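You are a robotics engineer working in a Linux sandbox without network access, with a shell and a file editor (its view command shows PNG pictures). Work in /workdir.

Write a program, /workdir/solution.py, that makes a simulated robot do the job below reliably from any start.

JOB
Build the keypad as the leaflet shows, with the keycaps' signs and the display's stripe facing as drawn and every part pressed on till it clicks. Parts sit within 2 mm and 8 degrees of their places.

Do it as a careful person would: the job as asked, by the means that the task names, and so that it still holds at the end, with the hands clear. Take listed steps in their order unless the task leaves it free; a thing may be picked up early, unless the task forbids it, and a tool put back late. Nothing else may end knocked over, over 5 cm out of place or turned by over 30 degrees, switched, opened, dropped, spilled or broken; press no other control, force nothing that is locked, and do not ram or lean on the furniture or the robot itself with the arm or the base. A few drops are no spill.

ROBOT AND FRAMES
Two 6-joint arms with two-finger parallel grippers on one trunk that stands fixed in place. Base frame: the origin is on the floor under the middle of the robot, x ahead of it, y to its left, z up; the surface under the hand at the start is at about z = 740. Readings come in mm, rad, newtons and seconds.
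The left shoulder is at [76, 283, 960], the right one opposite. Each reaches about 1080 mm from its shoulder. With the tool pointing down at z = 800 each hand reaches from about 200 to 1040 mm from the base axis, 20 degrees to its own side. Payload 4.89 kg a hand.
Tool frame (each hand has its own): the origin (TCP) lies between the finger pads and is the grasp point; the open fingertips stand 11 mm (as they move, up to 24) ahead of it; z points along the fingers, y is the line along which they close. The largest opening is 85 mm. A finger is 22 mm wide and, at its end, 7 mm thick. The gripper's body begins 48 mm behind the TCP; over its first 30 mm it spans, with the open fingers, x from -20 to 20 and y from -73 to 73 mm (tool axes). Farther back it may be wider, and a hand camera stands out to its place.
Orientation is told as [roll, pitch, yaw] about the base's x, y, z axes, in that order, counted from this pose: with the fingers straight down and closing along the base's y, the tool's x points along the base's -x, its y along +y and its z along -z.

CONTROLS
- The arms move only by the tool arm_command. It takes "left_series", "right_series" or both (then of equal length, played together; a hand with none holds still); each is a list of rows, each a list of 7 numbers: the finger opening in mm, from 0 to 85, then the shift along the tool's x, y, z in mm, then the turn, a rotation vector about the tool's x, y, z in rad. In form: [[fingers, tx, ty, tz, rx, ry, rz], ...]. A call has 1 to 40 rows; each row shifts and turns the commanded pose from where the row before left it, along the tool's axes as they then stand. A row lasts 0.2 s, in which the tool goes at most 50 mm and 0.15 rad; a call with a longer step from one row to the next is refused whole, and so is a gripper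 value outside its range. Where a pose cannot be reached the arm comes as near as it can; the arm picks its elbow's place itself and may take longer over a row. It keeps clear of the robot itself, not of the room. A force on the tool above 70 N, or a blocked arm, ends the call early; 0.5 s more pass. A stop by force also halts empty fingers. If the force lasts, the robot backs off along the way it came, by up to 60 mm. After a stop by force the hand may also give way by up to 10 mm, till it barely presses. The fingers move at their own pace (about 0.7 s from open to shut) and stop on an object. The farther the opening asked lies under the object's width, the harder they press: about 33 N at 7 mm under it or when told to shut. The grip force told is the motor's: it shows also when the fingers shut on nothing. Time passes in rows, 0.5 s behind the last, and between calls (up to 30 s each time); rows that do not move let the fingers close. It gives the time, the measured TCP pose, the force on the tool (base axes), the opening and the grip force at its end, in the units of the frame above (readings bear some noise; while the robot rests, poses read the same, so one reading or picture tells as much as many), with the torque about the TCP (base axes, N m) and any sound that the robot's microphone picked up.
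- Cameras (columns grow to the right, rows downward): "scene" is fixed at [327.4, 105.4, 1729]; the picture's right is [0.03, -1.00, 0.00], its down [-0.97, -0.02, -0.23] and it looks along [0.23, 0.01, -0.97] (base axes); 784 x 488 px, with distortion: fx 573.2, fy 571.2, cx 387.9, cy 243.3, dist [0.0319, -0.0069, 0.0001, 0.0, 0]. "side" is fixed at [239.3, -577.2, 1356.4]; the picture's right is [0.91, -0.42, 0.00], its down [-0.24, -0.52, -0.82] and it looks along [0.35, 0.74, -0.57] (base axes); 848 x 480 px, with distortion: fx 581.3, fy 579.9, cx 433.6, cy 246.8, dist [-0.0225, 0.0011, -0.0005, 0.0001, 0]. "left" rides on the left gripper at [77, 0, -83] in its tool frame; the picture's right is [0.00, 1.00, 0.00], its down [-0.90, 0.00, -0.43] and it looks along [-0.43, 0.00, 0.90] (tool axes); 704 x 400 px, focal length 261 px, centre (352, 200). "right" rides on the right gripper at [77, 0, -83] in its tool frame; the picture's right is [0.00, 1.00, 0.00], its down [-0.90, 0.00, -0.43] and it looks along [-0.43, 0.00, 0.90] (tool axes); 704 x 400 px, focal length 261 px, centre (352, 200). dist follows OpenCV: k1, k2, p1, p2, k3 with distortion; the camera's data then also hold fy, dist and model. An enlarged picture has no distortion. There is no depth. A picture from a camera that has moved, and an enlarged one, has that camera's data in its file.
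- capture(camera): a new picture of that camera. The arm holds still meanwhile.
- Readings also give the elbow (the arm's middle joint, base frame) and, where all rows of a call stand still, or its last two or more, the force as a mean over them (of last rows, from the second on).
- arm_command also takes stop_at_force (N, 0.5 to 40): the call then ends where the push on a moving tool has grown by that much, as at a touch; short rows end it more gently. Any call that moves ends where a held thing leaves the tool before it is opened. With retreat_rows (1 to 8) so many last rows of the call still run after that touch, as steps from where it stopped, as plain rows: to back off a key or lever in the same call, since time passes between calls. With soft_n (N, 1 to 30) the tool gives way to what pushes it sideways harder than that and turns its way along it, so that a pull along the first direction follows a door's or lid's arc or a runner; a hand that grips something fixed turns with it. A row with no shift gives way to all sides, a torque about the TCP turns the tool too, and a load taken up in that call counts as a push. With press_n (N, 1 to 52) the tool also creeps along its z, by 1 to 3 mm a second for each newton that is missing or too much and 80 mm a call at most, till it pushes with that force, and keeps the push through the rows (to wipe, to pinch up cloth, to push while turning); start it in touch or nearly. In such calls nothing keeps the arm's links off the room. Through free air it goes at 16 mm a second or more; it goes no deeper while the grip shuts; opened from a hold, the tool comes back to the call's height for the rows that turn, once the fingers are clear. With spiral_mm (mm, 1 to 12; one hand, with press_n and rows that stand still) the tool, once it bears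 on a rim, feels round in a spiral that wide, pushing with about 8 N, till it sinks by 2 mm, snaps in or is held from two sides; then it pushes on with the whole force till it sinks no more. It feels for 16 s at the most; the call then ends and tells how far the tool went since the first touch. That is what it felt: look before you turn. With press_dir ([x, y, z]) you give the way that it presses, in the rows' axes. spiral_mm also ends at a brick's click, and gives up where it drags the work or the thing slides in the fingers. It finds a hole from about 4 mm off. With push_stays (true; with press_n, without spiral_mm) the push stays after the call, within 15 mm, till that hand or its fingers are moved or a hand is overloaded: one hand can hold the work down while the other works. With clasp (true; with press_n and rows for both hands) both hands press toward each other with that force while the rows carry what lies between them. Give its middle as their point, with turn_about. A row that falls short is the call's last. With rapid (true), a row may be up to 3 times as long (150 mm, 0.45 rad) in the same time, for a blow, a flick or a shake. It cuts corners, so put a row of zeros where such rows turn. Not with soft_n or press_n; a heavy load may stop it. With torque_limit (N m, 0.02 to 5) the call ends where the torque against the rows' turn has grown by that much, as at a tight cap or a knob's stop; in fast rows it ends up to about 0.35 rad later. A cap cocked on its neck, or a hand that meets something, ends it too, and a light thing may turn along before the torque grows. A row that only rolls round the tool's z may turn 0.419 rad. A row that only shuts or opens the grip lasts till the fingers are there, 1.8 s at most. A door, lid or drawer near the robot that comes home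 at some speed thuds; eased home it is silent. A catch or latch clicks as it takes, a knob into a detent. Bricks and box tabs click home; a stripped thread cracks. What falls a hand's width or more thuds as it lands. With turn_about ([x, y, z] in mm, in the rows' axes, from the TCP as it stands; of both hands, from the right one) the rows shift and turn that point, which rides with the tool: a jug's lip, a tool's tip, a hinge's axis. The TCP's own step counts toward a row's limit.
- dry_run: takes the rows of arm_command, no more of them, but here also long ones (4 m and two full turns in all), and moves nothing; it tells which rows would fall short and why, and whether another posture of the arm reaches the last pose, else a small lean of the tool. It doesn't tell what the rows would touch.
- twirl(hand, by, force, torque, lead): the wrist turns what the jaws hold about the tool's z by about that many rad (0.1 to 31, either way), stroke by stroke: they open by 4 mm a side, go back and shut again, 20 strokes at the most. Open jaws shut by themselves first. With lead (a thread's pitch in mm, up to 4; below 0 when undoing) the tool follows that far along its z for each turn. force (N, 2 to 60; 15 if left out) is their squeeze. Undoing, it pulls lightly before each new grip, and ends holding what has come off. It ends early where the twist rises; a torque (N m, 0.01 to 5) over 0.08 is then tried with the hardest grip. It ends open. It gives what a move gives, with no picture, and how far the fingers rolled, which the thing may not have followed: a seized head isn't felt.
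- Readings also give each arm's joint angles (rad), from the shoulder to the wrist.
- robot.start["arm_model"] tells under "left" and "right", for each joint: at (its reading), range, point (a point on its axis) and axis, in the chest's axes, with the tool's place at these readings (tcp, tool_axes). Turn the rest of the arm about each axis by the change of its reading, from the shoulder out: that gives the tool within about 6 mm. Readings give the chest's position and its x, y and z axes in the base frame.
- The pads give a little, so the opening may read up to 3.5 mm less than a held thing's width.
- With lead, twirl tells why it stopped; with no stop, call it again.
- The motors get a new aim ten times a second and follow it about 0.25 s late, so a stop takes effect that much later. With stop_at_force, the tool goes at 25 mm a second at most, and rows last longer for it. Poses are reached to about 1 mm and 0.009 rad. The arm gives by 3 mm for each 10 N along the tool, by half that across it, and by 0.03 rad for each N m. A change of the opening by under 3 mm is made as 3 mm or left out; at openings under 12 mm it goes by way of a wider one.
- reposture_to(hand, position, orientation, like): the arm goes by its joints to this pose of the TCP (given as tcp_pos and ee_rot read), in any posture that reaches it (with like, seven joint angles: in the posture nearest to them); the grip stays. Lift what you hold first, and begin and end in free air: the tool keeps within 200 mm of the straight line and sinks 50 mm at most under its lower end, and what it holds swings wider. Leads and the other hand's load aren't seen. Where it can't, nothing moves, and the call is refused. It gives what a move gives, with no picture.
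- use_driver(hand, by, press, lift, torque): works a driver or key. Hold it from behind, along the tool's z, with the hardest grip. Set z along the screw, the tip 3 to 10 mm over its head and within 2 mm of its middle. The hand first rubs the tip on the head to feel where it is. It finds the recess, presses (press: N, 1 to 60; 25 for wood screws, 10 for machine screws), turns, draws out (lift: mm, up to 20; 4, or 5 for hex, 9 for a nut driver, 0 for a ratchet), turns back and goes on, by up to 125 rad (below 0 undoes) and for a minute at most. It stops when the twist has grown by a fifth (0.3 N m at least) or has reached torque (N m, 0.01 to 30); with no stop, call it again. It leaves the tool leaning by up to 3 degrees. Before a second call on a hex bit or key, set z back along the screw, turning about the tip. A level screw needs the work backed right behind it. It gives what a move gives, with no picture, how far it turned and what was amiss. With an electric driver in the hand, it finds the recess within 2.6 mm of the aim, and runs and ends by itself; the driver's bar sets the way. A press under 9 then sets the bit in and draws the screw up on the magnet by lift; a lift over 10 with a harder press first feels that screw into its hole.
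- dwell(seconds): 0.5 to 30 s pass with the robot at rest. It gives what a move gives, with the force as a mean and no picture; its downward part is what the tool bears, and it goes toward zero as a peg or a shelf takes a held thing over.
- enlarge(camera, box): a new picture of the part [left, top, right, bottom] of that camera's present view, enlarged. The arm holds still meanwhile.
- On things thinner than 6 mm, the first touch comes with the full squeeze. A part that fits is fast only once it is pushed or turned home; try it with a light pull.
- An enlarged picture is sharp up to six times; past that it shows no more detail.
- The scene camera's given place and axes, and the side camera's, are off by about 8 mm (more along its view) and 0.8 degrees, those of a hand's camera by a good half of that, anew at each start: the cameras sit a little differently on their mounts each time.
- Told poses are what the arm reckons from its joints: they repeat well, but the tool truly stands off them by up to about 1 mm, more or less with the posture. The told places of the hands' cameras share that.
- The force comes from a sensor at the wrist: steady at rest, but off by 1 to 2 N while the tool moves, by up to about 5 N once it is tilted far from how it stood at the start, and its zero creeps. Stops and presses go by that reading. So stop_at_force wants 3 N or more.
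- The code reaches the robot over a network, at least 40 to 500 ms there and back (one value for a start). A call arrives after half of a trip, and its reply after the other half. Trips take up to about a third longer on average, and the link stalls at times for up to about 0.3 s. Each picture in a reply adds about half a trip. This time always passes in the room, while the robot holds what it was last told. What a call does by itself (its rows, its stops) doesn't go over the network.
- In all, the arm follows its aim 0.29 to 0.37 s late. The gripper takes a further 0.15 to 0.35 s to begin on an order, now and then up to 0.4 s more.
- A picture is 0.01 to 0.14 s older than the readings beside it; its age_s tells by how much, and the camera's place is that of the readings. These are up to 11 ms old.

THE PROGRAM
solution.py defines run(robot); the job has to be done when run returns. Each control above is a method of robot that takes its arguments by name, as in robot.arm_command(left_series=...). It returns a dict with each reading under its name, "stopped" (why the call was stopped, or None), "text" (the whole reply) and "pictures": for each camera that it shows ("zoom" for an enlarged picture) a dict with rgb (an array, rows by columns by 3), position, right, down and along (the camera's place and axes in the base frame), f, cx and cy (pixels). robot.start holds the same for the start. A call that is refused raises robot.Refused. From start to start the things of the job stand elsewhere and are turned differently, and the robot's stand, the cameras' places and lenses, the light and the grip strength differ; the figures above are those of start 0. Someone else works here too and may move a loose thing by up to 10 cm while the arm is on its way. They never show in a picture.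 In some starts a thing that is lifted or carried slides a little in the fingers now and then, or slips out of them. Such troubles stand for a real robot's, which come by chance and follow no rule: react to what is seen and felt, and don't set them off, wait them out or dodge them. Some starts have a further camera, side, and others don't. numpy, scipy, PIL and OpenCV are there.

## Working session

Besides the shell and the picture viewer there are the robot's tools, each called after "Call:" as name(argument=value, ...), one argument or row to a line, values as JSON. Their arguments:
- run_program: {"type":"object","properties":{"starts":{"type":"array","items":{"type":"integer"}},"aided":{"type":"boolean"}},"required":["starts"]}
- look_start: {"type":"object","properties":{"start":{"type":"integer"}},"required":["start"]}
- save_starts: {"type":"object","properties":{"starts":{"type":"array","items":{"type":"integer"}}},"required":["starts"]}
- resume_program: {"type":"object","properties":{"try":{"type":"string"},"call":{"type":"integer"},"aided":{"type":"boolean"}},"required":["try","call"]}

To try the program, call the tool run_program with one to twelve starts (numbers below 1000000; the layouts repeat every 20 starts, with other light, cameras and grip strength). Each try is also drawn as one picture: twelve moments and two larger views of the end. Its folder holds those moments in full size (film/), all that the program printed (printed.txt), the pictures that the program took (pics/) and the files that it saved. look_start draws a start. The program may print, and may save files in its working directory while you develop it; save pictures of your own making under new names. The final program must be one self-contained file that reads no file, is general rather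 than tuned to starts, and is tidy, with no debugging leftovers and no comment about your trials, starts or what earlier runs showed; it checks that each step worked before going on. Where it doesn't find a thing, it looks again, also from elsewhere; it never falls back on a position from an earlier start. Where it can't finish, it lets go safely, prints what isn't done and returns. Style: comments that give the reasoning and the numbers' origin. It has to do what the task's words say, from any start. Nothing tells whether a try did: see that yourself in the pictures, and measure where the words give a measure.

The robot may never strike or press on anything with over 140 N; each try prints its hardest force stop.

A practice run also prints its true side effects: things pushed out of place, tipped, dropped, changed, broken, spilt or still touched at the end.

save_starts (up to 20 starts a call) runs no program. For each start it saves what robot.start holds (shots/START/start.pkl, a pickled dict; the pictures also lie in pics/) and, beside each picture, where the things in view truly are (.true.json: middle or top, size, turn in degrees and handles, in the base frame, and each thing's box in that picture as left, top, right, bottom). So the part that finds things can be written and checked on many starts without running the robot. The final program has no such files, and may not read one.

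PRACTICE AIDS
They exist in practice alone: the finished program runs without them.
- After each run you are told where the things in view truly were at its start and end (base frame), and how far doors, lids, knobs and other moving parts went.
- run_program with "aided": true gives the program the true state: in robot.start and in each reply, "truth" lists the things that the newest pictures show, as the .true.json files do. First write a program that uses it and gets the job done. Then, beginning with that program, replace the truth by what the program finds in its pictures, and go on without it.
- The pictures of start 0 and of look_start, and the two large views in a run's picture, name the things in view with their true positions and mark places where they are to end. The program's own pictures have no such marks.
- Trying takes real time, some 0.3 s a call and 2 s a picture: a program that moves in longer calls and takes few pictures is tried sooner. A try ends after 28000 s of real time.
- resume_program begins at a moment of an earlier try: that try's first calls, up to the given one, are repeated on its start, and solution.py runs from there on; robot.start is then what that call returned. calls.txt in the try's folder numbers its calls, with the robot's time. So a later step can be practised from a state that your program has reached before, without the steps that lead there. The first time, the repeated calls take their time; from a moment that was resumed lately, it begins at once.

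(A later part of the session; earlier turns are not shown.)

```bash
sort -k3 /tmp/c0.txt /tmp/c1.txt | sed 's/_start/_/; s/ keycap//'
```

```text
024_27  13  black  :  switch 0.29/0.25  white  0.16/0.60!  *black  0.37/0.64
024_9  22  black  :  switch 0.73/0.49!  white  0.33/0.75!  *black  0.85/0.84
027_17  3  black  :  switch 0.75/0.39!  white  0.51/0.75!  *black  0.87/0.91
027_18  4  black  :  switch 0.76/0.39!  white  0.39/0.73!  *black  0.76/0.88
032_128  4  blue  :  *blue k 0.68/0.82
024_10  10  blue  :  switch 0.06/0.34  white  0.04/0.68  *blue k 0.91/0.92
024_8  29  blue  :  switch 0.10/0.29  red ke 0.07/0.83  purple 0.04/0.83  *blue k 0.88/0.98
025_13  12  blue  :  switch 0.15/0.31  red ke 0.07/0.82  purple 0.05/0.82  *blue k 0.86/1.00
025_14  12  display  :  switch 0.60/0.38!  *displa 0.66/0.81
024_8  21  display  :  switch 0.79/0.44!  *displa 0.76/0.89
024_10  3  display  :  switch 0.84/0.23!  *displa 0.75/0.85
024_8  20  display  :  switch 0.85/0.23!  *displa 0.85/0.88
025_12  21  green  :  *green  0.69/0.93
032_127  8  green  :  switch 0.06/0.29  red ke 0.07/0.69  purple 0.04/0.67  blue k 0.07/0.76  *green  0.91/0.76
024_8  41  green  :  switch 0.10/0.29  red ke 0.07/0.81  purple 0.04/0.81  blue k 0.08/0.96  *green  0.92/0.96
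024_8  37  green  :  yellow 0.72/0.28!  orange 0.04/0.38  *green  0.88/0.95
025_11  23  knob  :  *knob 0.72/0.76  yellow 0.87/0.48!  orange 0.12/0.51
025_12  25  knob  :  *knob 0.79/0.88  yellow 0.82/0.28!  orange 0.09/0.38
026_14  1  knob  :  switch 0.19/0.22  displa 0.16/0.16  *knob 0.44/0.32  red ke 0.26/0.50!  yellow 0.49/0.32  white  0.38/0.09  orange 0.09/0.37  black  0.16/0.26
026_14  6  knob  :  switch 0.25/0.24  displa 0.23/0.21  *knob 0.50/0.35  red ke 0.29/0.52!  yellow 0.55/0.36  white  0.43/0.16  blue k 0.05/0.24  orange 0.08/0.35  black  0.27/0.23
024_27  11  orange  :  switch 0.04/0.41  red ke 0.03/0.68  yellow 0.08/0.80  *orange 0.89/0.80
025_12  17  orange  :  switch 0.05/0.33  red ke 0.05/0.73  yellow 0.10/0.88  white  0.04/0.65  blue k 0.04/0.88  *orange 0.94/0.88
025_14  20  orange  :  switch 0.05/0.35  red ke 0.04/0.67  yellow 0.09/0.85  white  0.03/0.63  *orange 0.93/0.84
024_9  17  orange  :  yellow 0.04/0.92  *orange 0.96/0.92
025_11  8  purple  :  *purple 0.70/0.89
024_27  9  purple  :  *purple 0.73/0.81
025_11  7  purple  :  *purple 0.93/0.84
024_8  27  purple  :  switch 0.09/0.26  red ke 0.05/0.80  *purple 0.93/0.97
025_12  11  red  :  switch 0.05/0.28  *red ke 0.67/0.95
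025_14  14  red  :  switch 0.14/0.28  *red ke 0.94/0.96
025_12  12  red  :  switch 0.22/0.29  *red ke 0.94/0.93
024_10  4  red  :  switch 0.23/0.22  *red ke 0.65/0.87
025_12  1  switch  :  *switch 0.44/0.83
024_8  18  switch  :  *switch 0.49/0.73
024_8  19  switch  :  *switch 0.56/0.85
025_12  5  switch  :  *switch 0.64/0.96
027_19  1  white  :  switch 0.62/0.40!  *white  0.91/0.88
032_117  1  white  :  switch 0.62/0.48!  *white  0.92/0.91
025_14  17  white  :  switch 0.63/0.48!  *white  0.94/0.86
024_8  26  white  :  switch 0.63/0.49!  *white  0.90/0.86
024_10  7  yellow  :  *yellow 0.69/0.90
025_11  6  yellow  :  switch 0.04/0.39  *yellow 0.95/0.88
025_12  13  yellow  :  switch 0.05/0.50  *yellow 0.93/0.84
024_9  10  yellow  :  switch 0.06/0.37  *yellow 0.96/0.91
   pose (589.3 -1.2 772.8 | 106.9 -38.7 -27.1) 0.05 0.24
   pose (589.3 -1.2 772.8 | 106.9 -38.7 -27.1) 0.05 0.24
   pose (589.3 -1.2 772.8 | 106.9 -38.7 -27.1) 0.05 0.24
   pose (713.7 -100.0 746.5 | 138.1 -17.2 84.6) 0.05 0.34
   pose (713.0 -100.3 746.7 | -162.8 15.6 -94.9) 0.05 0.33
   pose (713.0 -100.3 746.7 | -162.8 15.6 -94.9) 0.05 0.33
   pose (690.0 -100.5 750.6 | -161.5 0.5 -110.4) 0.84 0.23
   pose (690.0 -100.5 750.6 | -161.5 0.5 -110.4) 0.84 0.23
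   pose (713.1 -101.2 761.5 | -27.7 80.5 151.7) -0.28 0.23
   pose (712.9 -101.3 745.4 | -1.6 -0.1 -1.2) 0.04 0.65
   pose (713.0 -101.3 745.4 | -1.8 0.1 -1.2) 0.04 0.65
   pose (712.9 -101.4 745.4 | -0.4 -0.4 88.8) 0.02 0.74
   pose (712.9 -101.4 745.4 | -0.4 -0.4 88.8) 0.02 0.74
   pose (713.0 -101.4 745.4 | 0.0 0.0 -91.3) 0.94 0.88
   pose (713.0 -101.4 745.4 | 0.0 0.0 -91.3) 0.94 0.88
   pose (713.0 -101.4 745.4 | 0.1 0.1 -91.3) 0.04 0.88
   pose (713.0 -101.4 745.4 | 0.1 0.1 -91.3) 0.1 0.88
   pose (713.0 -101.4 745.4 | 0.4 0.0 -1.2) 0.02 0.74
   pose (713.0 -101.4 745.4 | 0.4 0.1 -1.2) 0.09 0.74
   pose (713.0 -101.4 745.4 | 0.7 2.0 -1.2) 0.04 0.73
   pose (713.0 -101.4 745.4 | 0.9 0.4 -1.3) 0.05 0.73
   pose (688.3 -101.5 765.8 | 178.7 -11.5 -9.0) 0.85 0.23
   pose (688.3 -101.5 765.8 | 178.7 -11.5 -9.0) 0.85 0.23
   pose (685.9 -102.4 765.5 | 159.7 0.1 -14.8) 0.79 0.24
   pose (688.9 -103.1 750.5 | -161.9 1.2 -110.5) 0.84 0.23
   pose (571.6 -105.7 768.5 | 46.2 10.9 -94.2) 0.24 0.2
   pose (571.4 -105.9 768.6 | 45.4 9.6 -98.0) 0.23 0.22
   pose (571.4 -105.9 768.6 | 45.4 9.6 -98.0) 0.23 0.22
   pose (572.2 -107.7 780.8 | 18.4 -83.1 -19.7) -0.15 0.24
   pose (689.1 -108.4 746.7 | -0.5 -0.2 -110.4) 0.75 0.85
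   pose (689.1 -108.4 746.7 | -0.5 -0.2 -110.4) 0.75 0.85
   pose (571.5 -108.8 768.9 | -91.5 0.1 -84.5) 0.65 0.87
   pose (571.5 -108.8 768.9 | -91.5 0.1 -84.5) 0.65 0.87
   pose (519.9 -116.5 748.7 | -179.7 88.1 -87.0) -0.0 0.86
   pose (519.9 -116.5 748.7 | -179.7 88.1 -87.0) -0.0 0.86
   pose (519.9 -116.5 748.7 | 178.1 -88.2 94.5) 0.69 0.93
   pose (519.9 -116.5 748.7 | 178.1 -88.2 94.5) 0.69 0.93
   pose (519.9 -116.5 748.7 | 178.3 -88.2 94.4) -0.0 0.93
   pose (519.9 -116.5 748.7 | 178.3 -88.2 94.4) -0.0 0.93
   pose (519.9 -116.5 748.7 | 178.5 -88.2 94.1) -0.0 0.93
   pose (519.9 -116.5 748.7 | 178.5 -88.2 94.1) -0.0 0.93
   pose (519.9 -116.5 748.7 | 179.3 -88.2 93.3) -0.0 0.93
   pose (519.9 -116.5 748.7 | 179.3 -88.2 93.3) -0.0 0.93
   pose (519.9 -116.5 748.7 | 179.4 88.2 -87.9) -0.0 0.89
   pose (519.9 -116.5 748.7 | 179.4 88.2 -87.9) -0.0 0.89
   pose (519.9 -116.5 748.8 | 91.8 0.0 -177.3) -0.0 0.88
   pose (519.9 -116.5 748.8 | 91.8 0.0 -177.3) -0.0 0.88
   pose (521.0 -117.7 761.6 | -45.0 -88.0 -56.0) -0.33 0.17
   pose (518.0 -119.0 750.2 | -41.0 86.5 -129.7) -0.05 0.34
   pose (518.0 -119.0 750.2 | -41.0 86.5 -129.7) -0.05 0.34
   pose (518.0 -119.0 750.2 | 36.9 -86.6 55.1) -0.06 0.33
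   pose (521.6 -140.9 750.7 | -176.7 -6.4 1.0) -0.0 0.41
   pose (521.6 -140.9 750.7 | -176.7 -6.4 1.0) -0.0 0.41
   pose (521.6 -140.9 750.7 | -176.7 -6.4 1.0) -0.0 0.41
   pose (522.4 -142.1 749.4 | 68.1 -5.1 91.8) -0.01 0.5
   pose (522.4 -142.1 749.4 | 68.1 -5.1 91.8) -0.01 0.5
   pose (522.4 -142.1 749.4 | 68.1 -5.1 91.8) -0.01 0.5
   pose (521.4 -142.2 748.6 | -175.9 -16.0 0.1) 0.87 0.48
   pose (521.4 -142.2 748.6 | -175.9 -16.0 0.1) 0.87 0.48
   pose (521.4 -142.2 748.6 | -175.9 -16.0 0.1) 0.87 0.48
   pose (521.4 -142.2 748.6 | -175.9 -16.4 0.1) 0.16 0.46
   pose (521.4 -142.2 748.6 | -175.9 -16.4 0.1) 0.16 0.46
   pose (520.7 -142.2 749.3 | -171.1 56.7 10.4) -0.01 0.46
   pose (520.7 -142.2 749.3 | -171.1 56.7 10.4) -0.01 0.46
   pose (522.5 -142.2 749.4 | 17.9 67.8 17.3) -0.0 0.51
   pose (522.5 -142.2 749.4 | 17.9 67.8 17.3) -0.0 0.51
   pose (522.5 -142.2 749.4 | 17.9 67.8 17.3) -0.0 0.51
   pose (520.8 -142.2 749.5 | -159.5 74.1 22.8) -0.01 0.41
   pose (522.5 -142.2 749.5 | 17.7 67.9 17.3) -0.01 0.51
   pose (522.5 -142.2 749.5 | 17.7 67.9 17.3) -0.01 0.51
   pose (522.5 -142.2 749.5 | 68.1 -5.3 91.4) -0.01 0.47
   pose (522.5 -142.2 749.5 | 68.6 -6.8 90.7) -0.01 0.5
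   pose (522.5 -142.2 749.5 | 68.6 -6.8 90.7) -0.01 0.5
   pose (522.5 -142.2 749.5 | 68.6 -6.8 90.7) -0.01 0.5
   pose (522.5 -142.3 749.6 | 69.0 -6.7 90.4) -0.01 0.5
   pose (522.5 -142.3 749.6 | 69.0 -6.7 90.4) -0.01 0.5
   pose (522.5 -142.3 749.6 | 69.0 -6.7 90.4) -0.01 0.5
   pose (518.8 -142.4 751.1 | 4.2 -17.8 -0.0) 0.12 0.51
   pose (520.3 -142.6 749.9 | 93.5 49.2 3.5) 0.72 0.76
   pose (520.3 -142.6 749.9 | 93.5 49.2 3.5) 0.72 0.76
   pose (757.3 -143.7 747.9 | 0.2 0.1 16.3) 0.44 0.83
   pose (757.3 -143.7 747.9 | 0.2 0.1 16.3) 0.44 0.83
   pose (520.9 -145.5 762.2 | -96.0 -77.6 -96.8) -0.23 0.27
   pose (518.0 -145.6 747.5 | -55.4 1.3 50.4) 0.24 0.27
   pose (519.6 -147.2 745.6 | -0.2 -0.4 -0.3) 0.94 0.93
   pose (519.6 -147.2 745.6 | -0.2 -0.4 -0.3) 0.94 0.93
   pose (518.7 -147.6 760.7 | -3.3 79.8 28.3) -0.32 0.19
   pose (520.6 -148.5 747.2 | -63.7 -6.9 -112.6) 0.24 0.27
   pose (520.9 -148.9 746.5 | -58.4 -7.2 -107.1) 0.22 0.29
   pose (620.8 -150.1 758.0 | -8.0 -80.9 9.2) -0.15 0.21
   pose (539.2 -151.6 761.9 | 39.5 -83.5 -39.8) -0.27 0.25
   pose (540.3 -152.2 742.5 | 177.6 -1.4 180.0) -0.1 0.79
   pose (540.3 -152.2 745.6 | -0.4 0.4 -90.0) -0.01 0.96
   pose (540.3 -152.2 745.6 | -0.4 0.4 -90.0) -0.01 0.96
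   pose (540.3 -152.2 745.6 | -0.4 0.5 -89.9) -0.0 0.96
   pose (540.3 -152.2 745.6 | -0.4 0.5 -89.9) 0.08 0.96
   pose (540.3 -152.2 745.6 | -0.4 0.5 -89.9) 0.08 0.96
   pose (540.3 -152.2 745.6 | -0.4 0.5 -89.9) 0.92 0.96
   pose (540.3 -152.2 745.6 | -0.4 0.5 -90.0) -0.01 0.96
   pose (540.3 -152.2 745.6 | -0.4 0.5 -90.0) 0.92 0.96
   pose (540.3 -152.2 745.6 | 0.5 1.2 0.1) 0.04 0.81
   pose (540.3 -152.2 745.6 | 0.5 1.2 0.1) 0.04 0.81
   pose (540.3 -152.2 745.6 | 1.3 1.9 0.1) 0.07 0.81
   pose (540.3 -152.2 745.6 | 1.4 -0.6 90.1) 0.07 0.81
   pose (619.5 -152.7 741.3 | -179.7 -0.6 91.1) 0.39 0.73
   pose (619.5 -152.7 741.3 | -179.7 -0.6 91.1) 0.39 0.73
   pose (619.5 -152.7 744.3 | -0.2 -0.8 -89.2) -0.18 0.81
   pose (619.5 -152.7 744.3 | -0.6 0.2 0.8) 0.76 0.88
   pose (619.5 -152.7 744.3 | -0.6 0.2 0.8) 0.76 0.88
   pose (619.4 -152.7 744.3 | -1.1 -2.0 0.8) -0.21 0.77
   pose (619.2 -152.7 749.0 | 0.9 1.2 -88.8) 0.76 0.39
   pose (619.2 -152.7 749.0 | 0.9 1.2 -88.8) 0.76 0.39
   pose (619.2 -152.7 749.0 | 0.9 1.2 -88.8) 0.76 0.39
   pose (541.1 -152.9 747.5 | -64.7 -14.6 -87.5) 0.1 0.29
   pose (541.1 -152.9 747.5 | -64.7 -14.6 -87.5) 0.1 0.29
   pose (541.1 -153.2 747.7 | -61.4 -18.2 -90.3) 0.09 0.28
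   pose (620.2 -153.3 748.3 | 24.9 77.4 24.4) -0.17 0.32
   pose (620.2 -153.3 748.3 | 25.4 77.8 25.1) -0.18 0.32
   pose (617.0 -153.4 748.2 | 84.0 5.2 -86.8) -0.19 0.41
   pose (618.5 -153.6 747.9 | -24.5 75.4 134.0) -0.18 0.32
   pose (599.1 -172.2 761.7 | -23.7 -84.3 25.4) -0.28 0.24
   pose (596.7 -172.3 749.0 | -59.8 -9.9 105.8) 0.09 0.26
   pose (596.7 -172.3 749.0 | -59.8 -9.9 105.8) 0.09 0.26
   pose (596.7 -172.3 749.0 | -59.8 -9.9 105.8) 0.09 0.26
   pose (597.5 -172.8 742.3 | -173.7 2.0 18.1) -0.12 0.73
   pose (597.7 -172.9 745.6 | -1.1 3.1 18.1) -0.01 0.8
   pose (597.6 -173.0 745.7 | -1.0 -0.7 17.9) -0.01 0.8
   pose (597.6 -173.0 745.7 | 0.0 -0.8 -72.1) 0.93 0.97
   pose (597.6 -173.0 745.7 | 0.0 -0.8 -72.1) 0.93 0.97
   pose (597.6 -173.1 745.7 | 0.9 -1.3 17.9) 0.05 0.8
   pose (597.6 -173.1 745.7 | 0.9 -1.3 17.9) 0.05 0.8
   pose (400.3 -19.1 748.4 | -177.6 -86.3 86.6) 0.7 0.89
   pose (400.3 -19.1 748.4 | -177.9 -86.3 87.0) 0.7 0.89
   pose (400.4 -19.1 748.4 | -179.6 -86.3 88.1) -0.01 0.86
   pose (400.4 -19.1 748.4 | -179.6 -86.3 88.1) -0.01 0.86
   pose (400.4 -19.1 748.4 | -179.7 -86.3 88.2) -0.0 0.86
   pose (400.3 -19.1 748.4 | 93.7 -0.1 178.9) -0.0 0.86
   pose (400.3 -19.1 748.4 | 93.7 -0.1 178.9) -0.0 0.86
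   pose (400.4 -19.1 748.5 | -179.4 -86.3 87.9) -0.0 0.86
   pose (615.5 -19.2 744.7 | -178.2 0.1 128.7) -0.0 0.91
   pose (615.5 -19.2 744.7 | -178.2 0.3 128.7) 0.91 0.92
   pose (615.5 -19.2 744.7 | -178.2 0.3 128.7) 0.91 0.92
   pose (615.5 -19.2 744.7 | -179.7 -1.9 -141.3) 0.0 0.91
   pose (615.5 -19.2 744.7 | 178.2 -0.2 -51.3) -0.0 0.91
   pose (615.5 -19.2 744.7 | 178.2 -0.2 -51.3) 0.0 0.91
   pose (615.5 -19.2 744.7 | 178.2 -0.3 -51.3) -0.0 0.91
   pose (615.5 -19.2 744.7 | 178.2 -0.3 -51.3) -0.0 0.91
   pose (615.7 -19.2 747.9 | -1.2 2.4 -51.3) 0.04 0.68
   pose (615.7 -19.2 747.9 | -1.2 2.4 -51.3) 0.04 0.68
   pose (617.7 -19.2 760.7 | -43.4 -84.4 -40.2) -0.18 0.26
   pose (658.9 -192.5 761.7 | 62.9 -83.2 -77.2) -0.29 0.21
   pose (655.8 -192.7 749.5 | -21.0 70.3 133.5) -0.22 0.43
   pose (659.1 -192.7 750.8 | 4.8 6.1 65.7) 0.63 0.49
   pose (659.1 -192.7 750.8 | 4.8 6.1 65.7) 0.63 0.49
   pose (659.1 -192.7 750.8 | 4.8 6.1 65.7) 0.63 0.49
   pose (658.8 -193.0 745.9 | -0.9 -0.3 64.9) 0.9 0.85
   pose (658.8 -193.0 745.9 | -0.9 -0.3 64.9) 0.9 0.86
   pose (658.9 -193.9 749.2 | 68.6 81.1 45.8) -0.2 0.39
   pose (402.0 -20.4 749.9 | 102.8 0.2 -4.4) -0.02 0.29
   pose (402.1 -20.5 749.6 | -178.5 76.6 87.5) -0.03 0.32
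   pose (402.1 -20.5 749.6 | -179.7 -76.6 -94.5) -0.02 0.33
   pose (638.6 -203.5 750.4 | 40.6 85.0 158.6) -0.01 0.37
   pose (638.3 -203.5 750.5 | 29.4 80.0 149.3) 0.0 0.4
   pose (638.3 -203.5 750.5 | 29.4 80.0 149.3) 0.0 0.4
   pose (641.9 -204.4 747.9 | -167.3 12.3 -100.3) -0.0 0.28
   pose (638.6 -204.7 750.1 | -97.3 3.4 50.9) -0.01 0.39
   pose (638.6 -204.7 750.1 | -97.3 3.4 50.9) -0.01 0.39
   pose (638.8 -204.8 750.1 | -149.0 -83.6 110.1) -0.01 0.39
   pose (638.8 -204.8 750.1 | -149.0 -83.6 110.1) -0.01 0.39
   pose (638.8 -204.8 750.1 | -149.0 -83.6 110.1) -0.01 0.39
   pose (638.7 -204.8 750.1 | -96.2 3.4 51.6) -0.01 0.4
   pose (638.7 -204.8 750.1 | -96.2 3.4 51.6) -0.01 0.4
   pose (638.7 -204.8 750.1 | -96.2 3.4 51.6) -0.01 0.4
   pose (639.3 -205.0 748.0 | 145.8 4.9 -87.0) 0.81 0.26
   pose (639.7 -205.1 747.8 | 150.3 4.4 -83.7) 0.82 0.28
   pose (639.7 -205.1 747.8 | 150.3 4.4 -83.7) 0.82 0.28
   pose (640.2 -205.1 750.0 | 169.3 -72.8 -174.1) -0.0 0.36
   pose (638.7 -205.2 749.8 | -105.7 3.9 67.6) 0.09 0.38
   pose (638.7 -205.2 749.8 | -105.7 3.9 67.6) 0.09 0.38
   pose (638.7 -205.2 749.8 | -105.7 3.9 67.6) 0.09 0.38
   pose (638.8 -205.2 749.9 | -163.0 -78.4 136.5) -0.0 0.37
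   pose (639.0 -205.6 749.8 | -160.0 -72.5 136.1) -0.0 0.38
   pose (639.9 -205.7 748.2 | 0.2 -0.2 -10.4) 0.79 0.88
   pose (639.9 -205.7 748.2 | 0.5 -0.5 -8.8) 0.79 0.88
   pose (640.5 -205.8 750.7 | -86.4 -2.3 -119.5) -0.01 0.39
   pose (640.5 -206.3 750.3 | -66.0 87.3 -112.2) 0.0 0.35
   pose (640.5 -206.3 750.3 | -66.0 87.3 -112.2) 0.0 0.35
   pose (638.0 -206.6 748.7 | 78.7 -2.8 -35.2) 0.0 0.36
   pose (639.6 -207.1 748.8 | 166.1 9.4 48.4) 0.0 0.28
   pose (639.6 -207.1 748.8 | 166.1 9.4 48.4) 0.0 0.28
   pose (637.2 -208.1 762.2 | -104.2 -77.3 -109.3) -0.22 0.28
   pose (520.5 -209.9 751.7 | 76.0 -6.1 169.0) -0.02 0.47
   pose (615.1 -21.3 749.4 | -2.5 -27.6 -50.0) 0.06 0.34
   pose (615.1 -21.3 749.4 | -2.5 -27.6 -50.0) 0.06 0.34
   pose (615.1 -21.3 749.4 | -2.5 -27.6 -50.0) 0.06 0.34
   pose (398.2 -21.7 760.2 | 12.7 83.1 80.7) -0.3 0.19
   pose (521.3 -210.0 750.8 | -74.9 11.3 -11.4) -0.02 0.52
   pose (520.5 -210.1 751.7 | 18.3 72.4 93.8) -0.02 0.48
   pose (520.4 -210.2 751.1 | -24.6 -74.4 -75.6) -0.03 0.48
   pose (520.4 -210.2 751.1 | -24.6 -74.4 -75.6) -0.03 0.48
   pose (520.2 -210.9 751.8 | 103.6 6.5 -16.2) -0.03 0.48
   pose (520.2 -211.6 751.4 | 107.5 11.5 -20.5) -0.02 0.41
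   pose (519.6 -212.6 748.7 | 125.0 1.8 -13.6) -0.02 0.57
   pose (519.6 -212.6 748.7 | 125.0 1.8 -13.6) -0.02 0.57
   pose (519.6 -212.6 748.7 | 125.0 1.8 -13.6) -0.02 0.57
   pose (519.6 -212.8 748.6 | -0.6 1.4 -13.9) -0.0 0.8
   pose (519.6 -212.8 748.7 | -1.2 0.0 -14.0) -0.0 0.68
   pose (519.6 -212.9 745.5 | -179.1 0.6 -14.0) 0.88 0.94
   pose (519.6 -212.9 745.6 | 177.9 -0.3 166.2) 0.88 0.95
< truncated lines 254-321 >
...pose (662.3 -51.0 780.9 | -149.2 -83.0 -40.7) -0.27 0.22
   pose (543.9 -53.7 760.6 | -154.1 77.4 92.2) -0.3 0.23
   pose (518.4 -77.3 745.8 | 153.9 -22.2 -173.7) 0.06 0.37
   pose (518.4 -77.3 745.8 | 153.9 -22.2 -173.7) 0.06 0.37
   pose (729.4 -78.2 750.1 | -58.4 -14.9 31.1) 0.05 0.28
   pose (729.4 -78.2 750.1 | -58.4 -14.9 31.1) 0.05 0.28
   pose (729.4 -78.2 750.1 | -58.4 -14.9 31.1) 0.05 0.28
   pose (728.9 -78.4 749.0 | -177.0 87.8 2.2) 0.67 0.95
   pose (728.9 -78.4 749.0 | -177.2 87.7 2.0) 0.67 0.95
   pose (730.5 -78.5 761.0 | -53.8 84.6 98.9) -0.34 0.19
   pose (520.1 -78.9 745.0 | 0.2 3.9 0.6) 0.03 0.78
   pose (520.1 -78.9 745.0 | 0.2 3.9 0.6) 0.03 0.78
   pose (520.0 -78.9 745.1 | -1.6 -0.4 -89.5) 0.96 0.91
   pose (520.0 -78.9 745.1 | -1.6 -0.4 -89.5) 0.96 0.91
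   pose (520.6 -79.8 746.0 | -151.2 16.2 177.2) 0.06 0.35
   pose (441.6 -79.9 750.6 | -23.3 85.0 69.0) -0.06 0.3
   pose (441.7 -80.0 750.6 | -17.9 85.2 73.4) -0.06 0.3
   pose (440.1 -80.2 751.9 | -74.6 69.1 15.3) -0.07 0.29
   pose (519.6 -80.4 762.3 | -28.0 -85.5 -82.6) -0.29 0.2
   pose (442.8 -82.0 764.9 | -116.7 83.1 154.2) -0.34 0.2
   pose (440.0 -82.4 748.6 | -171.0 88.6 100.0) -0.01 0.86
   pose (440.0 -82.4 748.6 | -171.0 88.6 100.0) -0.01 0.86
   pose (440.0 -82.4 748.6 | 172.2 -88.5 -81.0) 0.69 0.9
   pose (440.0 -82.4 748.6 | 91.4 0.2 1.0) 0.69 0.89
   pose (419.9 -86.7 746.7 | -168.9 -3.4 -92.5) 0.04 0.35
   pose (419.8 -86.8 746.5 | -172.5 -4.2 -89.4) 0.04 0.39
   pose (419.8 -86.8 746.5 | -172.5 -4.2 -89.4) 0.04 0.39
   pose (419.8 -87.1 745.0 | -0.1 -1.2 -179.2) 0.95 0.88
   pose (419.8 -87.1 745.0 | -0.1 -1.2 -179.2) 0.95 0.88
   pose (419.9 -87.2 745.0 | 0.4 3.4 0.9) 0.02 0.74
   pose (419.9 -87.2 745.0 | 0.6 2.8 0.9) 0.02 0.73
   pose (534.0 -89.6 760.8 | -74.5 88.2 104.4) -0.13 0.29
   pose (532.3 -90.5 741.6 | 179.1 9.1 -59.1) 0.33 0.75
   pose (532.2 -90.5 750.5 | -13.8 1.1 30.4) 0.69 0.52
   pose (532.2 -90.5 750.5 | -13.8 1.1 30.4) 0.69 0.52
   pose (532.4 -90.6 741.9 | 178.8 -0.0 30.6) 0.36 0.71
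   pose (532.4 -90.6 745.0 | -0.2 -0.9 -59.2) -0.18 0.72
   pose (532.4 -90.6 745.0 | 0.5 -0.1 -59.4) -0.12 0.8
   pose (532.4 -90.6 745.1 | -0.0 -0.4 30.6) 0.85 0.84
   pose (532.4 -90.6 745.1 | -0.0 -0.4 30.6) 0.85 0.84
   pose (532.4 -90.6 745.1 | -0.1 -1.7 30.6) -0.14 0.8
   pose (532.4 -90.6 745.1 | -0.1 -1.8 30.6) -0.14 0.8
   pose (419.7 -90.8 762.2 | -75.0 76.2 83.1) -0.3 0.2
   pose (532.7 -91.1 750.2 | -13.6 -1.0 -149.3) 0.73 0.49
   pose (534.1 -93.2 749.1 | 72.0 0.2 31.4) -0.18 0.49
   pose (534.0 -93.3 749.1 | -0.9 -71.7 122.2) -0.21 0.5
   pose (674.9 -97.6 771.0 | -58.0 0.3 164.6) 0.85 0.87
   pose (674.9 -97.6 771.0 | -58.1 0.2 164.6) 0.85 0.88
   pose (660.2 107.7 749.9 | 5.5 10.7 21.9) 0.63 0.48
   pose (660.2 107.7 750.0 | -9.9 6.0 -69.1) 0.64 0.47
   pose (660.2 107.7 750.0 | 6.7 11.9 22.0) 0.63 0.48
   pose (660.1 108.1 745.3 | 0.2 0.3 -67.0) 0.94 0.86
   pose (660.1 108.1 745.3 | 0.2 0.3 -67.0) 0.94 0.86
   pose (657.8 108.1 749.3 | -41.9 -66.0 66.3) -0.19 0.44
   pose (659.1 108.6 749.0 | -110.6 76.3 -95.5) -0.18 0.38
   pose (658.9 108.8 760.4 | -71.3 -78.1 90.8) -0.3 0.27
   pose (579.4 114.8 772.8 | -4.2 17.2 84.4) 0.66 0.81
   pose (579.4 114.8 772.8 | -4.2 17.2 84.4) 0.66 0.81
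   pose (640.1 116.3 748.0 | -167.3 80.6 -76.7) 0.49 0.73
   pose (640.0 116.3 748.0 | -169.1 80.7 -78.6) 0.49 0.73
   pose (584.1 128.5 769.4 | -179.6 -20.9 -95.4) 0.6 0.38
   pose (584.1 128.5 769.4 | -179.6 -20.9 -95.4) 0.6 0.38
   pose (584.1 128.5 769.4 | -179.6 -20.9 -95.4) 0.6 0.38
   pose (424.8 136.3 746.1 | 1.3 2.7 -1.6) 0.02 0.61
   pose (424.8 136.3 746.1 | 1.3 2.7 -1.6) 0.02 0.61
   pose (424.8 136.3 746.1 | 1.5 0.1 88.4) 0.89 0.8
   pose (424.8 136.3 746.1 | 1.5 0.1 88.4) 0.89 0.8
   pose (424.8 136.3 746.1 | 1.6 0.1 88.4) 0.01 0.8
   pose (424.8 136.3 746.1 | 1.6 0.1 88.4) 0.01 0.8
   pose (424.8 136.3 746.1 | 1.6 0.1 88.4) 0.08 0.8
   pose (424.8 136.3 746.1 | 1.6 0.1 88.4) 0.08 0.8
   pose (424.9 136.4 746.0 | -1.6 4.2 -1.6) 0.03 0.67
   pose (424.9 136.4 746.0 | -1.6 4.2 -1.6) 0.03 0.68
   pose (424.9 136.4 746.0 | 3.8 0.6 88.5) 0.01 0.7
   pose (424.9 136.4 746.0 | 3.8 0.6 88.5) 0.01 0.7
   pose (424.4 137.3 748.0 | -162.1 -1.0 -2.1) 0.04 0.41
   pose (424.4 137.3 748.0 | -162.1 -1.0 -2.1) 0.04 0.41
   pose (424.4 137.3 748.0 | -162.1 -1.0 -2.1) 0.04 0.41
   pose (341.7 138.6 766.5 | -91.6 6.4 85.6) -0.5 0.3
   pose (423.5 139.6 761.1 | -87.2 -76.6 110.2) -0.25 0.18
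   pose (577.3 14.8 772.3 | -3.1 -5.5 56.6) 0.44 0.32
   pose (577.3 14.8 772.3 | -3.1 -5.5 56.6) 0.44 0.32
   pose (577.5 15.1 772.0 | 157.1 3.4 -38.4) 0.5 0.28
   pose (580.4 15.2 768.3 | 157.4 0.5 123.7) 0.23 0.21
   pose (576.5 15.2 777.2 | 118.7 -6.7 122.5) 0.5 0.28
   pose (578.7 15.4 771.8 | 139.1 -10.1 -41.4) 0.49 0.32
   pose (583.5 15.6 776.5 | -147.5 -20.8 -20.5) 0.2 0.24
   pose (583.5 15.6 776.5 | -147.5 -20.8 -20.5) 0.2 0.24
   pose (337.9 158.5 771.2 | 178.7 11.0 77.1) 0.0 0.22
   pose (337.9 158.5 771.2 | 178.7 11.0 77.1) 0.0 0.22
   pose (337.8 158.5 771.2 | 178.9 11.4 77.3) 0.01 0.22
   pose (578.5 16.0 771.2 | -33.6 -2.3 -132.7) 0.44 0.29
   pose (340.8 162.1 765.8 | 175.9 -17.5 7.9) 0.29 0.25
   pose (340.8 162.1 765.8 | 175.9 -17.5 7.9) 0.29 0.25
   pose (340.8 162.1 765.8 | 175.9 -17.5 7.9) 0.29 0.25
   pose (338.9 162.2 770.0 | 172.2 -86.6 80.6) 0.16 0.6
   pose (338.9 162.2 770.0 | 172.2 -86.6 80.6) 0.16 0.6
   pose (338.9 162.2 770.0 | 172.2 -86.6 80.6) 0.16 0.6
   pose (338.8 162.3 770.1 | -178.6 86.7 -105.6) 0.37 0.63
   pose (338.8 162.3 770.1 | -178.7 -86.7 71.6) 0.37 0.64
   pose (337.4 162.8 769.7 | -176.4 -77.9 111.9) -0.44 0.26
   pose (337.9 164.6 769.5 | 95.6 0.4 -170.0) -0.46 0.27
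   pose (578.0 17.1 770.3 | 156.7 80.4 52.9) -0.0 0.3
   pose (575.7 17.5 769.7 | 171.8 -12.2 112.6) 0.15 0.15
   pose (564.4 17.8 759.9 | -50.2 -86.3 64.6) -0.29 0.23
   pose (348.7 176.6 781.9 | 122.6 -4.1 -13.4) -0.2 0.37
   pose (346.8 178.5 767.1 | -93.7 -0.1 95.5) -0.43 0.27
   pose (563.0 18.1 745.1 | -178.7 -1.2 94.5) -0.01 0.92
   pose (563.0 18.1 745.1 | -178.7 -1.2 94.5) -0.01 0.92
   pose (563.0 18.1 745.1 | -178.8 1.3 4.5) -0.0 0.92
   pose (563.0 18.1 745.1 | -178.8 1.3 4.5) -0.0 0.92
   pose (563.0 18.1 745.1 | -178.9 1.3 4.5) 0.02 0.92
   pose (563.0 18.1 745.1 | 178.8 -1.2 -175.5) 0.96 0.91
   pose (563.0 18.1 745.1 | 178.8 -1.2 -175.5) 0.96 0.92
   pose (563.0 18.1 745.1 | 178.8 -1.3 -175.5) -0.0 0.92
   pose (563.0 18.1 745.2 | -178.7 -1.0 94.5) 0.04 0.92
   pose (563.0 18.1 745.2 | -178.7 -1.0 94.5) 0.04 0.92
   pose (563.0 18.1 745.2 | -178.7 -1.1 94.5) 0.02 0.92
   pose (563.0 18.1 745.2 | 178.7 1.0 -85.5) -0.0 0.92
   pose (575.8 18.1 770.5 | 157.6 71.4 41.9) -0.0 0.28
   pose (563.2 18.2 748.7 | -0.1 5.4 3.6) 0.0 0.44
   pose (563.2 18.2 748.7 | -0.1 5.4 3.6) 0.0 0.44
   pose (563.2 18.2 748.7 | -0.1 5.4 3.6) 0.0 0.44
   pose (572.6 18.5 770.2 | 11.3 73.4 68.9) -0.01 0.38
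   pose (572.6 18.5 770.2 | 11.3 73.4 68.9) -0.01 0.38
   pose (572.6 18.5 770.2 | 12.0 73.1 69.9) -0.01 0.37
   pose (301.0 185.5 774.8 | 48.1 81.7 158.9) -0.28 0.17
   pose (559.9 187.6 748.1 | -1.3 0.2 89.8) 0.56 0.85
   pose (559.9 187.6 748.1 | -1.3 0.2 89.8) 0.56 0.85
   pose (573.0 19.0 768.1 | -171.4 74.4 75.9) -0.01 0.33
   pose (573.3 19.1 772.1 | -67.8 -22.2 -19.0) 0.09 0.37
   pose (573.3 19.1 772.1 | -67.8 -22.2 -19.0) 0.09 0.37
   pose (573.3 19.1 772.1 | -67.8 -22.2 -19.0) 0.09 0.37
   pose (577.7 19.3 768.5 | 173.0 78.8 71.5) -0.01 0.36
   pose (578.8 19.4 769.1 | 177.5 83.6 73.6) -0.0 0.3
   pose (577.5 19.5 769.3 | -171.6 -83.8 -109.3) -0.01 0.34
   pose (577.6 19.9 771.8 | 33.9 -29.3 88.6) 0.5 0.35
   pose (620.1 199.4 745.4 | 2.0 -0.8 0.8) 0.04 0.67
   pose (620.1 199.4 745.4 | 2.0 -0.9 0.8) 0.04 0.67
   pose (620.1 199.5 745.4 | -0.1 0.0 0.5) 0.04 0.62
   pose (620.1 199.5 745.4 | 0.3 0.9 -89.4) 0.02 0.84
   pose (620.1 199.5 745.4 | 0.3 0.9 -89.4) 0.02 0.84
   pose (620.1 199.5 745.4 | 0.3 0.9 -89.4) 0.09 0.85
   pose (620.1 199.5 745.4 | 0.3 0.9 -89.4) 0.09 0.85
   pose (620.1 199.5 745.4 | 0.4 0.9 -89.4) 0.93 0.84
   pose (620.1 199.5 745.4 | 0.4 0.9 -89.4) 0.93 0.84
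   pose (620.1 199.5 745.4 | 0.6 -0.4 0.6) 0.03 0.63
   pose (620.1 199.5 745.4 | 0.8 -0.2 0.5) 0.01 0.7
   pose (620.1 199.5 745.4 | 1.0 -0.3 0.6) 0.01 0.7
   pose (560.0 2.5 742.7 | -178.8 -1.0 89.7) -0.02 0.83
   pose (560.0 2.5 742.7 | -178.8 -1.0 89.7) -0.02 0.83
   pose (560.1 2.5 745.8 | 0.1 0.5 -90.0) 0.04 0.83
   pose (560.1 2.5 745.8 | 0.1 0.5 -90.0) 0.04 0.83
   pose (560.1 2.5 745.8 | 0.5 -0.6 0.1) 0.07 0.82
   pose (560.1 2.5 745.8 | 0.6 -0.5 0.1) 0.07 0.83
   pose (560.1 2.5 745.9 | 0.3 0.3 0.0) -0.01 0.98
   pose (560.1 2.5 745.9 | 0.3 0.3 0.0) -0.01 0.98
   pose (560.1 2.5 745.9 | 0.3 0.3 0.0) 0.88 0.98
   pose (560.1 2.5 745.9 | 0.3 0.3 0.0) 0.88 0.98
   pose (559.2 2.5 764.3 | 169.1 -77.0 -108.2) -0.24 0.22
   pose (559.4 2.6 746.9 | 3.9 1.8 -89.1) 0.62 0.4
   pose (559.4 2.6 746.9 | 3.9 1.8 -89.1) 0.62 0.4
   pose (582.3 2.6 766.6 | 152.5 7.8 171.9) 0.27 0.23
   pose (582.3 2.6 766.6 | 152.5 7.8 171.9) 0.27 0.23
   pose (582.3 2.6 766.6 | 152.5 7.8 171.9) 0.27 0.23
   pose (578.7 20.1 771.9 | 162.9 -6.8 -17.6) 0.56 0.3
   pose (579.0 20.2 771.4 | 163.4 -15.5 -21.2) 0.56 0.32
   pose (573.1 20.3 768.7 | 79.2 -0.9 147.8) -0.0 0.34
   pose (573.1 20.3 768.7 | 79.2 -0.9 147.8) -0.0 0.34
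   pose (573.1 20.3 768.7 | 79.2 -0.9 147.8) -0.0 0.34
   pose (580.9 20.3 769.2 | -166.0 -8.5 165.9) 0.55 0.36
   pose (520.0 20.5 747.9 | 0.1 0.0 -90.1) 0.64 0.96
   pose (520.0 20.5 747.9 | 0.1 0.0 -90.1) 0.64 0.96
   pose (580.5 20.5 768.0 | 4.3 18.3 -107.6) 0.5 0.34
   pose (580.5 20.5 768.0 | 4.3 18.3 -107.6) 0.5 0.34
   pose (577.6 20.5 769.1 | 9.9 -77.1 -106.0) -0.01 0.32
   pose (535.5 20.9 750.6 | -4.7 -5.6 121.5) 0.63 0.46
   pose (535.5 20.9 750.7 | 5.0 -9.3 30.8) 0.62 0.48
   pose (535.5 20.9 750.7 | 5.0 -9.3 30.8) 0.62 0.48
   pose (620.2 200.1 746.5 | 171.2 -12.3 91.8) 0.05 0.35
   pose (620.7 201.0 746.1 | -140.5 17.1 -93.7) 0.04 0.35
   pose (620.7 201.0 746.1 | -140.5 17.1 -93.7) 0.04 0.35
   pose (621.0 201.0 760.2 | -46.4 -82.4 64.0) -0.25 0.19
   pose (532.9 21.1 748.5 | 39.6 69.0 -110.9) -0.23 0.44
   pose (535.2 21.4 746.8 | -137.0 63.6 -117.8) -0.26 0.46
   pose (535.7 21.5 745.5 | 0.3 0.3 -58.9) 0.92 0.91
   pose (535.7 21.5 745.5 | 0.3 0.3 -58.9) 0.92 0.91
   pose (577.2 21.7 771.8 | 133.7 15.6 158.6) 0.08 0.35
   pose (566.2 21.8 769.1 | -132.7 -19.3 -122.7) 0.16 0.26
   pose (566.2 21.8 769.1 | -132.7 -19.3 -122.7) 0.16 0.26
   pose (565.6 22.1 769.2 | 168.3 -31.4 -16.7) 0.16 0.25
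   pose (578.5 22.1 770.2 | -19.0 -5.0 -17.4) 0.08 0.35
   pose (578.5 22.1 770.2 | -19.0 -5.0 -17.4) 0.08 0.35
   pose (575.3 22.1 770.4 | -128.8 68.4 92.1) -0.01 0.32
   pose (575.3 22.1 770.4 | -128.8 68.4 92.1) -0.01 0.32
   pose (576.1 22.4 777.1 | 139.4 10.0 -81.5) 0.16 0.16
   pose (576.1 22.4 777.1 | 139.4 10.0 -81.5) 0.16 0.16
   pose (536.1 26.7 760.2 | -69.2 -78.0 78.5) -0.31 0.23
   pose (460.6 269.5 747.4 | 69.2 5.3 -1.5) -0.19 0.42
   pose (460.6 269.5 747.4 | 69.2 5.4 -1.5) -0.2 0.42
   pose (459.5 271.8 749.4 | 1.3 2.1 0.3) 0.75 0.39
   pose (459.5 271.8 749.4 | 1.3 2.1 0.3) 0.75 0.39
   pose (459.5 271.8 749.4 | 1.3 2.1 0.3) 0.75 0.39
   pose (461.3 271.8 759.7 | 16.3 76.4 -158.1) -0.1 0.2
   pose (459.8 272.0 741.6 | 178.1 0.6 -90.3) 0.53 0.71
   pose (459.8 272.0 741.6 | 178.2 -1.5 -90.4) 0.51 0.75
   pose (459.8 272.0 744.5 | -0.8 2.6 -0.4) -0.17 0.71
   pose (459.8 272.0 744.6 | -0.4 1.5 -0.4) -0.13 0.85
   pose (459.8 272.0 744.6 | -0.5 0.9 -0.4) 0.87 0.91
   pose (459.8 272.0 744.6 | -0.5 0.9 -0.4) 0.87 0.91
   pose (459.8 272.1 744.5 | -2.3 -1.6 -90.2) -0.14 0.82
   pose (459.8 272.1 744.5 | -2.3 -1.6 -90.2) -0.15 0.82
   pose (460.7 274.7 758.5 | 157.3 -83.4 41.5) -0.14 0.24
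   pose (558.3 3.8 748.2 | 154.5 80.3 -89.5) -0.25 0.29
   pose (561.7 32.0 772.0 | -0.9 0.9 -42.0) 0.25 0.5
   pose (561.7 32.0 772.0 | 0.9 -1.0 138.0) 0.26 0.5
   pose (561.7 32.0 772.0 | 0.9 -1.0 138.0) 0.26 0.5
   pose (565.3 34.5 768.4 | -169.7 -36.7 131.4) 0.19 0.22
   pose (565.3 34.5 768.4 | -169.7 -36.7 131.4) 0.19 0.22
   pose (565.3 34.5 768.4 | -169.7 -36.7 131.4) 0.19 0.22
   pose (556.1 37.2 749.3 | 109.7 0.0 -47.9) 0.73 0.81
   pose (556.1 37.2 749.3 | 109.7 0.0 -47.9) 0.73 0.81
   pose (556.1 37.3 749.4 | 108.8 0.5 -48.8) -0.0 0.81
   pose (556.1 37.3 749.4 | 108.8 0.5 -48.8) -0.0 0.81
   pose (556.1 37.3 749.4 | 108.8 0.5 -48.8) -0.01 0.81
   pose (556.1 37.3 749.4 | 108.8 0.5 -48.8) -0.01 0.81
   pose (556.1 37.3 749.4 | 108.8 0.6 -48.8) -0.0 0.81
   pose (556.1 37.3 749.4 | 108.8 0.6 -48.8) -0.0 0.81
   pose (554.7 37.6 746.4 | -177.6 -71.7 -141.2) -0.0 0.28
   pose (554.5 37.8 746.4 | 173.6 -71.3 -131.7) -0.0 0.28
   pose (554.5 37.8 746.4 | 173.6 -71.3 -131.7) -0.0 0.28
   pose (564.3 38.2 771.8 | -0.7 0.3 -41.1) 0.29 0.52
   pose (564.3 38.2 771.8 | -0.7 0.3 -41.1) 0.29 0.52
   pose (564.3 38.2 771.8 | -0.7 0.3 -41.1) 0.29 0.52
   pose (560.5 4.0 744.8 | 0.6 -0.9 1.6) 0.91 0.88
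   pose (560.5 4.0 744.8 | 0.6 -0.9 1.6) 0.91 0.88
   pose (562.2 4.0 746.3 | 15.4 26.2 6.5) 0.1 0.29
   pose (562.2 4.0 746.3 | 15.4 26.2 6.5) 0.1 0.29
   pose (562.2 4.0 746.3 | 15.4 26.2 6.5) 0.1 0.29
   pose (560.1 4.0 750.0 | 2.0 -6.4 2.6) 0.62 0.39
   pose (560.1 4.5 748.1 | 97.5 -5.6 -88.2) -0.25 0.36
   pose (556.0 41.3 762.0 | -87.9 -81.1 121.6) -0.29 0.27
   pose (585.1 46.5 769.3 | -47.8 19.2 -167.9) 0.26 0.11
   pose (586.5 46.5 770.0 | -178.6 -1.1 -67.3) 0.38 0.09
   pose (586.1 47.3 769.3 | -174.5 -31.1 113.7) 0.36 0.09
   pose (551.9 49.5 782.2 | -167.6 -20.1 -109.6) 0.3 0.15
   pose (545.9 56.3 772.4 | -164.8 -6.0 -60.6) 0.43 0.16
   pose (545.9 56.3 772.4 | -164.8 -6.0 -60.6) 0.43 0.16
   pose (580.1 6.1 747.7 | -1.5 -0.2 179.7) 0.76 0.89
   pose (580.1 6.1 747.7 | -1.5 -0.2 179.7) 0.76 0.89
   pose (582.7 6.7 765.5 | 137.3 7.7 168.2) 0.25 0.24
   pose (582.7 6.7 765.5 | 137.3 7.7 168.2) 0.25 0.24
   pose (582.7 6.7 765.5 | 137.3 7.7 168.2) 0.25 0.24
   pose (513.2 72.6 745.5 | -0.0 0.9 -63.9) 0.07 0.82
   pose (513.2 72.6 745.5 | -0.0 1.0 -63.9) 0.07 0.82
   pose (513.2 72.7 742.4 | -179.2 0.2 -153.9) 0.03 0.8
   pose (513.2 72.7 742.4 | -180.0 1.1 116.1) 0.02 0.81
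   pose (513.2 72.7 745.5 | -0.5 -0.7 -63.9) 0.05 0.82
   pose (513.2 72.7 745.5 | -0.5 -0.7 -63.9) 0.05 0.82
   pose (513.2 72.7 745.5 | 0.2 0.2 116.1) 0.86 1.0
   pose (513.2 72.7 745.5 | 0.2 0.2 116.1) 0.86 1.0
   pose (513.2 72.7 745.5 | 0.2 0.3 116.1) -0.01 1.0
   pose (513.2 72.7 745.5 | 0.2 0.3 116.1) -0.01 1.0
   pose (512.5 74.2 758.9 | -143.1 80.6 -117.7) -0.27 0.26
   pose (513.0 76.1 747.8 | -44.9 -5.2 24.6) 0.13 0.27
   pose (513.1 76.2 747.3 | -40.7 -4.0 26.0) 0.15 0.31
   pose (513.1 76.2 747.3 | -40.7 -4.0 26.0) 0.15 0.31
   pose (557.8 8.7 762.2 | -104.8 79.1 -77.0) -0.31 0.21
   pose (566.2 9.5 751.3 | 165.4 -0.0 178.8) 0.79 0.44
   pose (566.2 9.5 751.3 | 165.4 -0.0 178.8) 0.79 0.44
   pose (566.2 9.5 751.3 | 165.4 -0.0 178.8) 0.79 0.44
```

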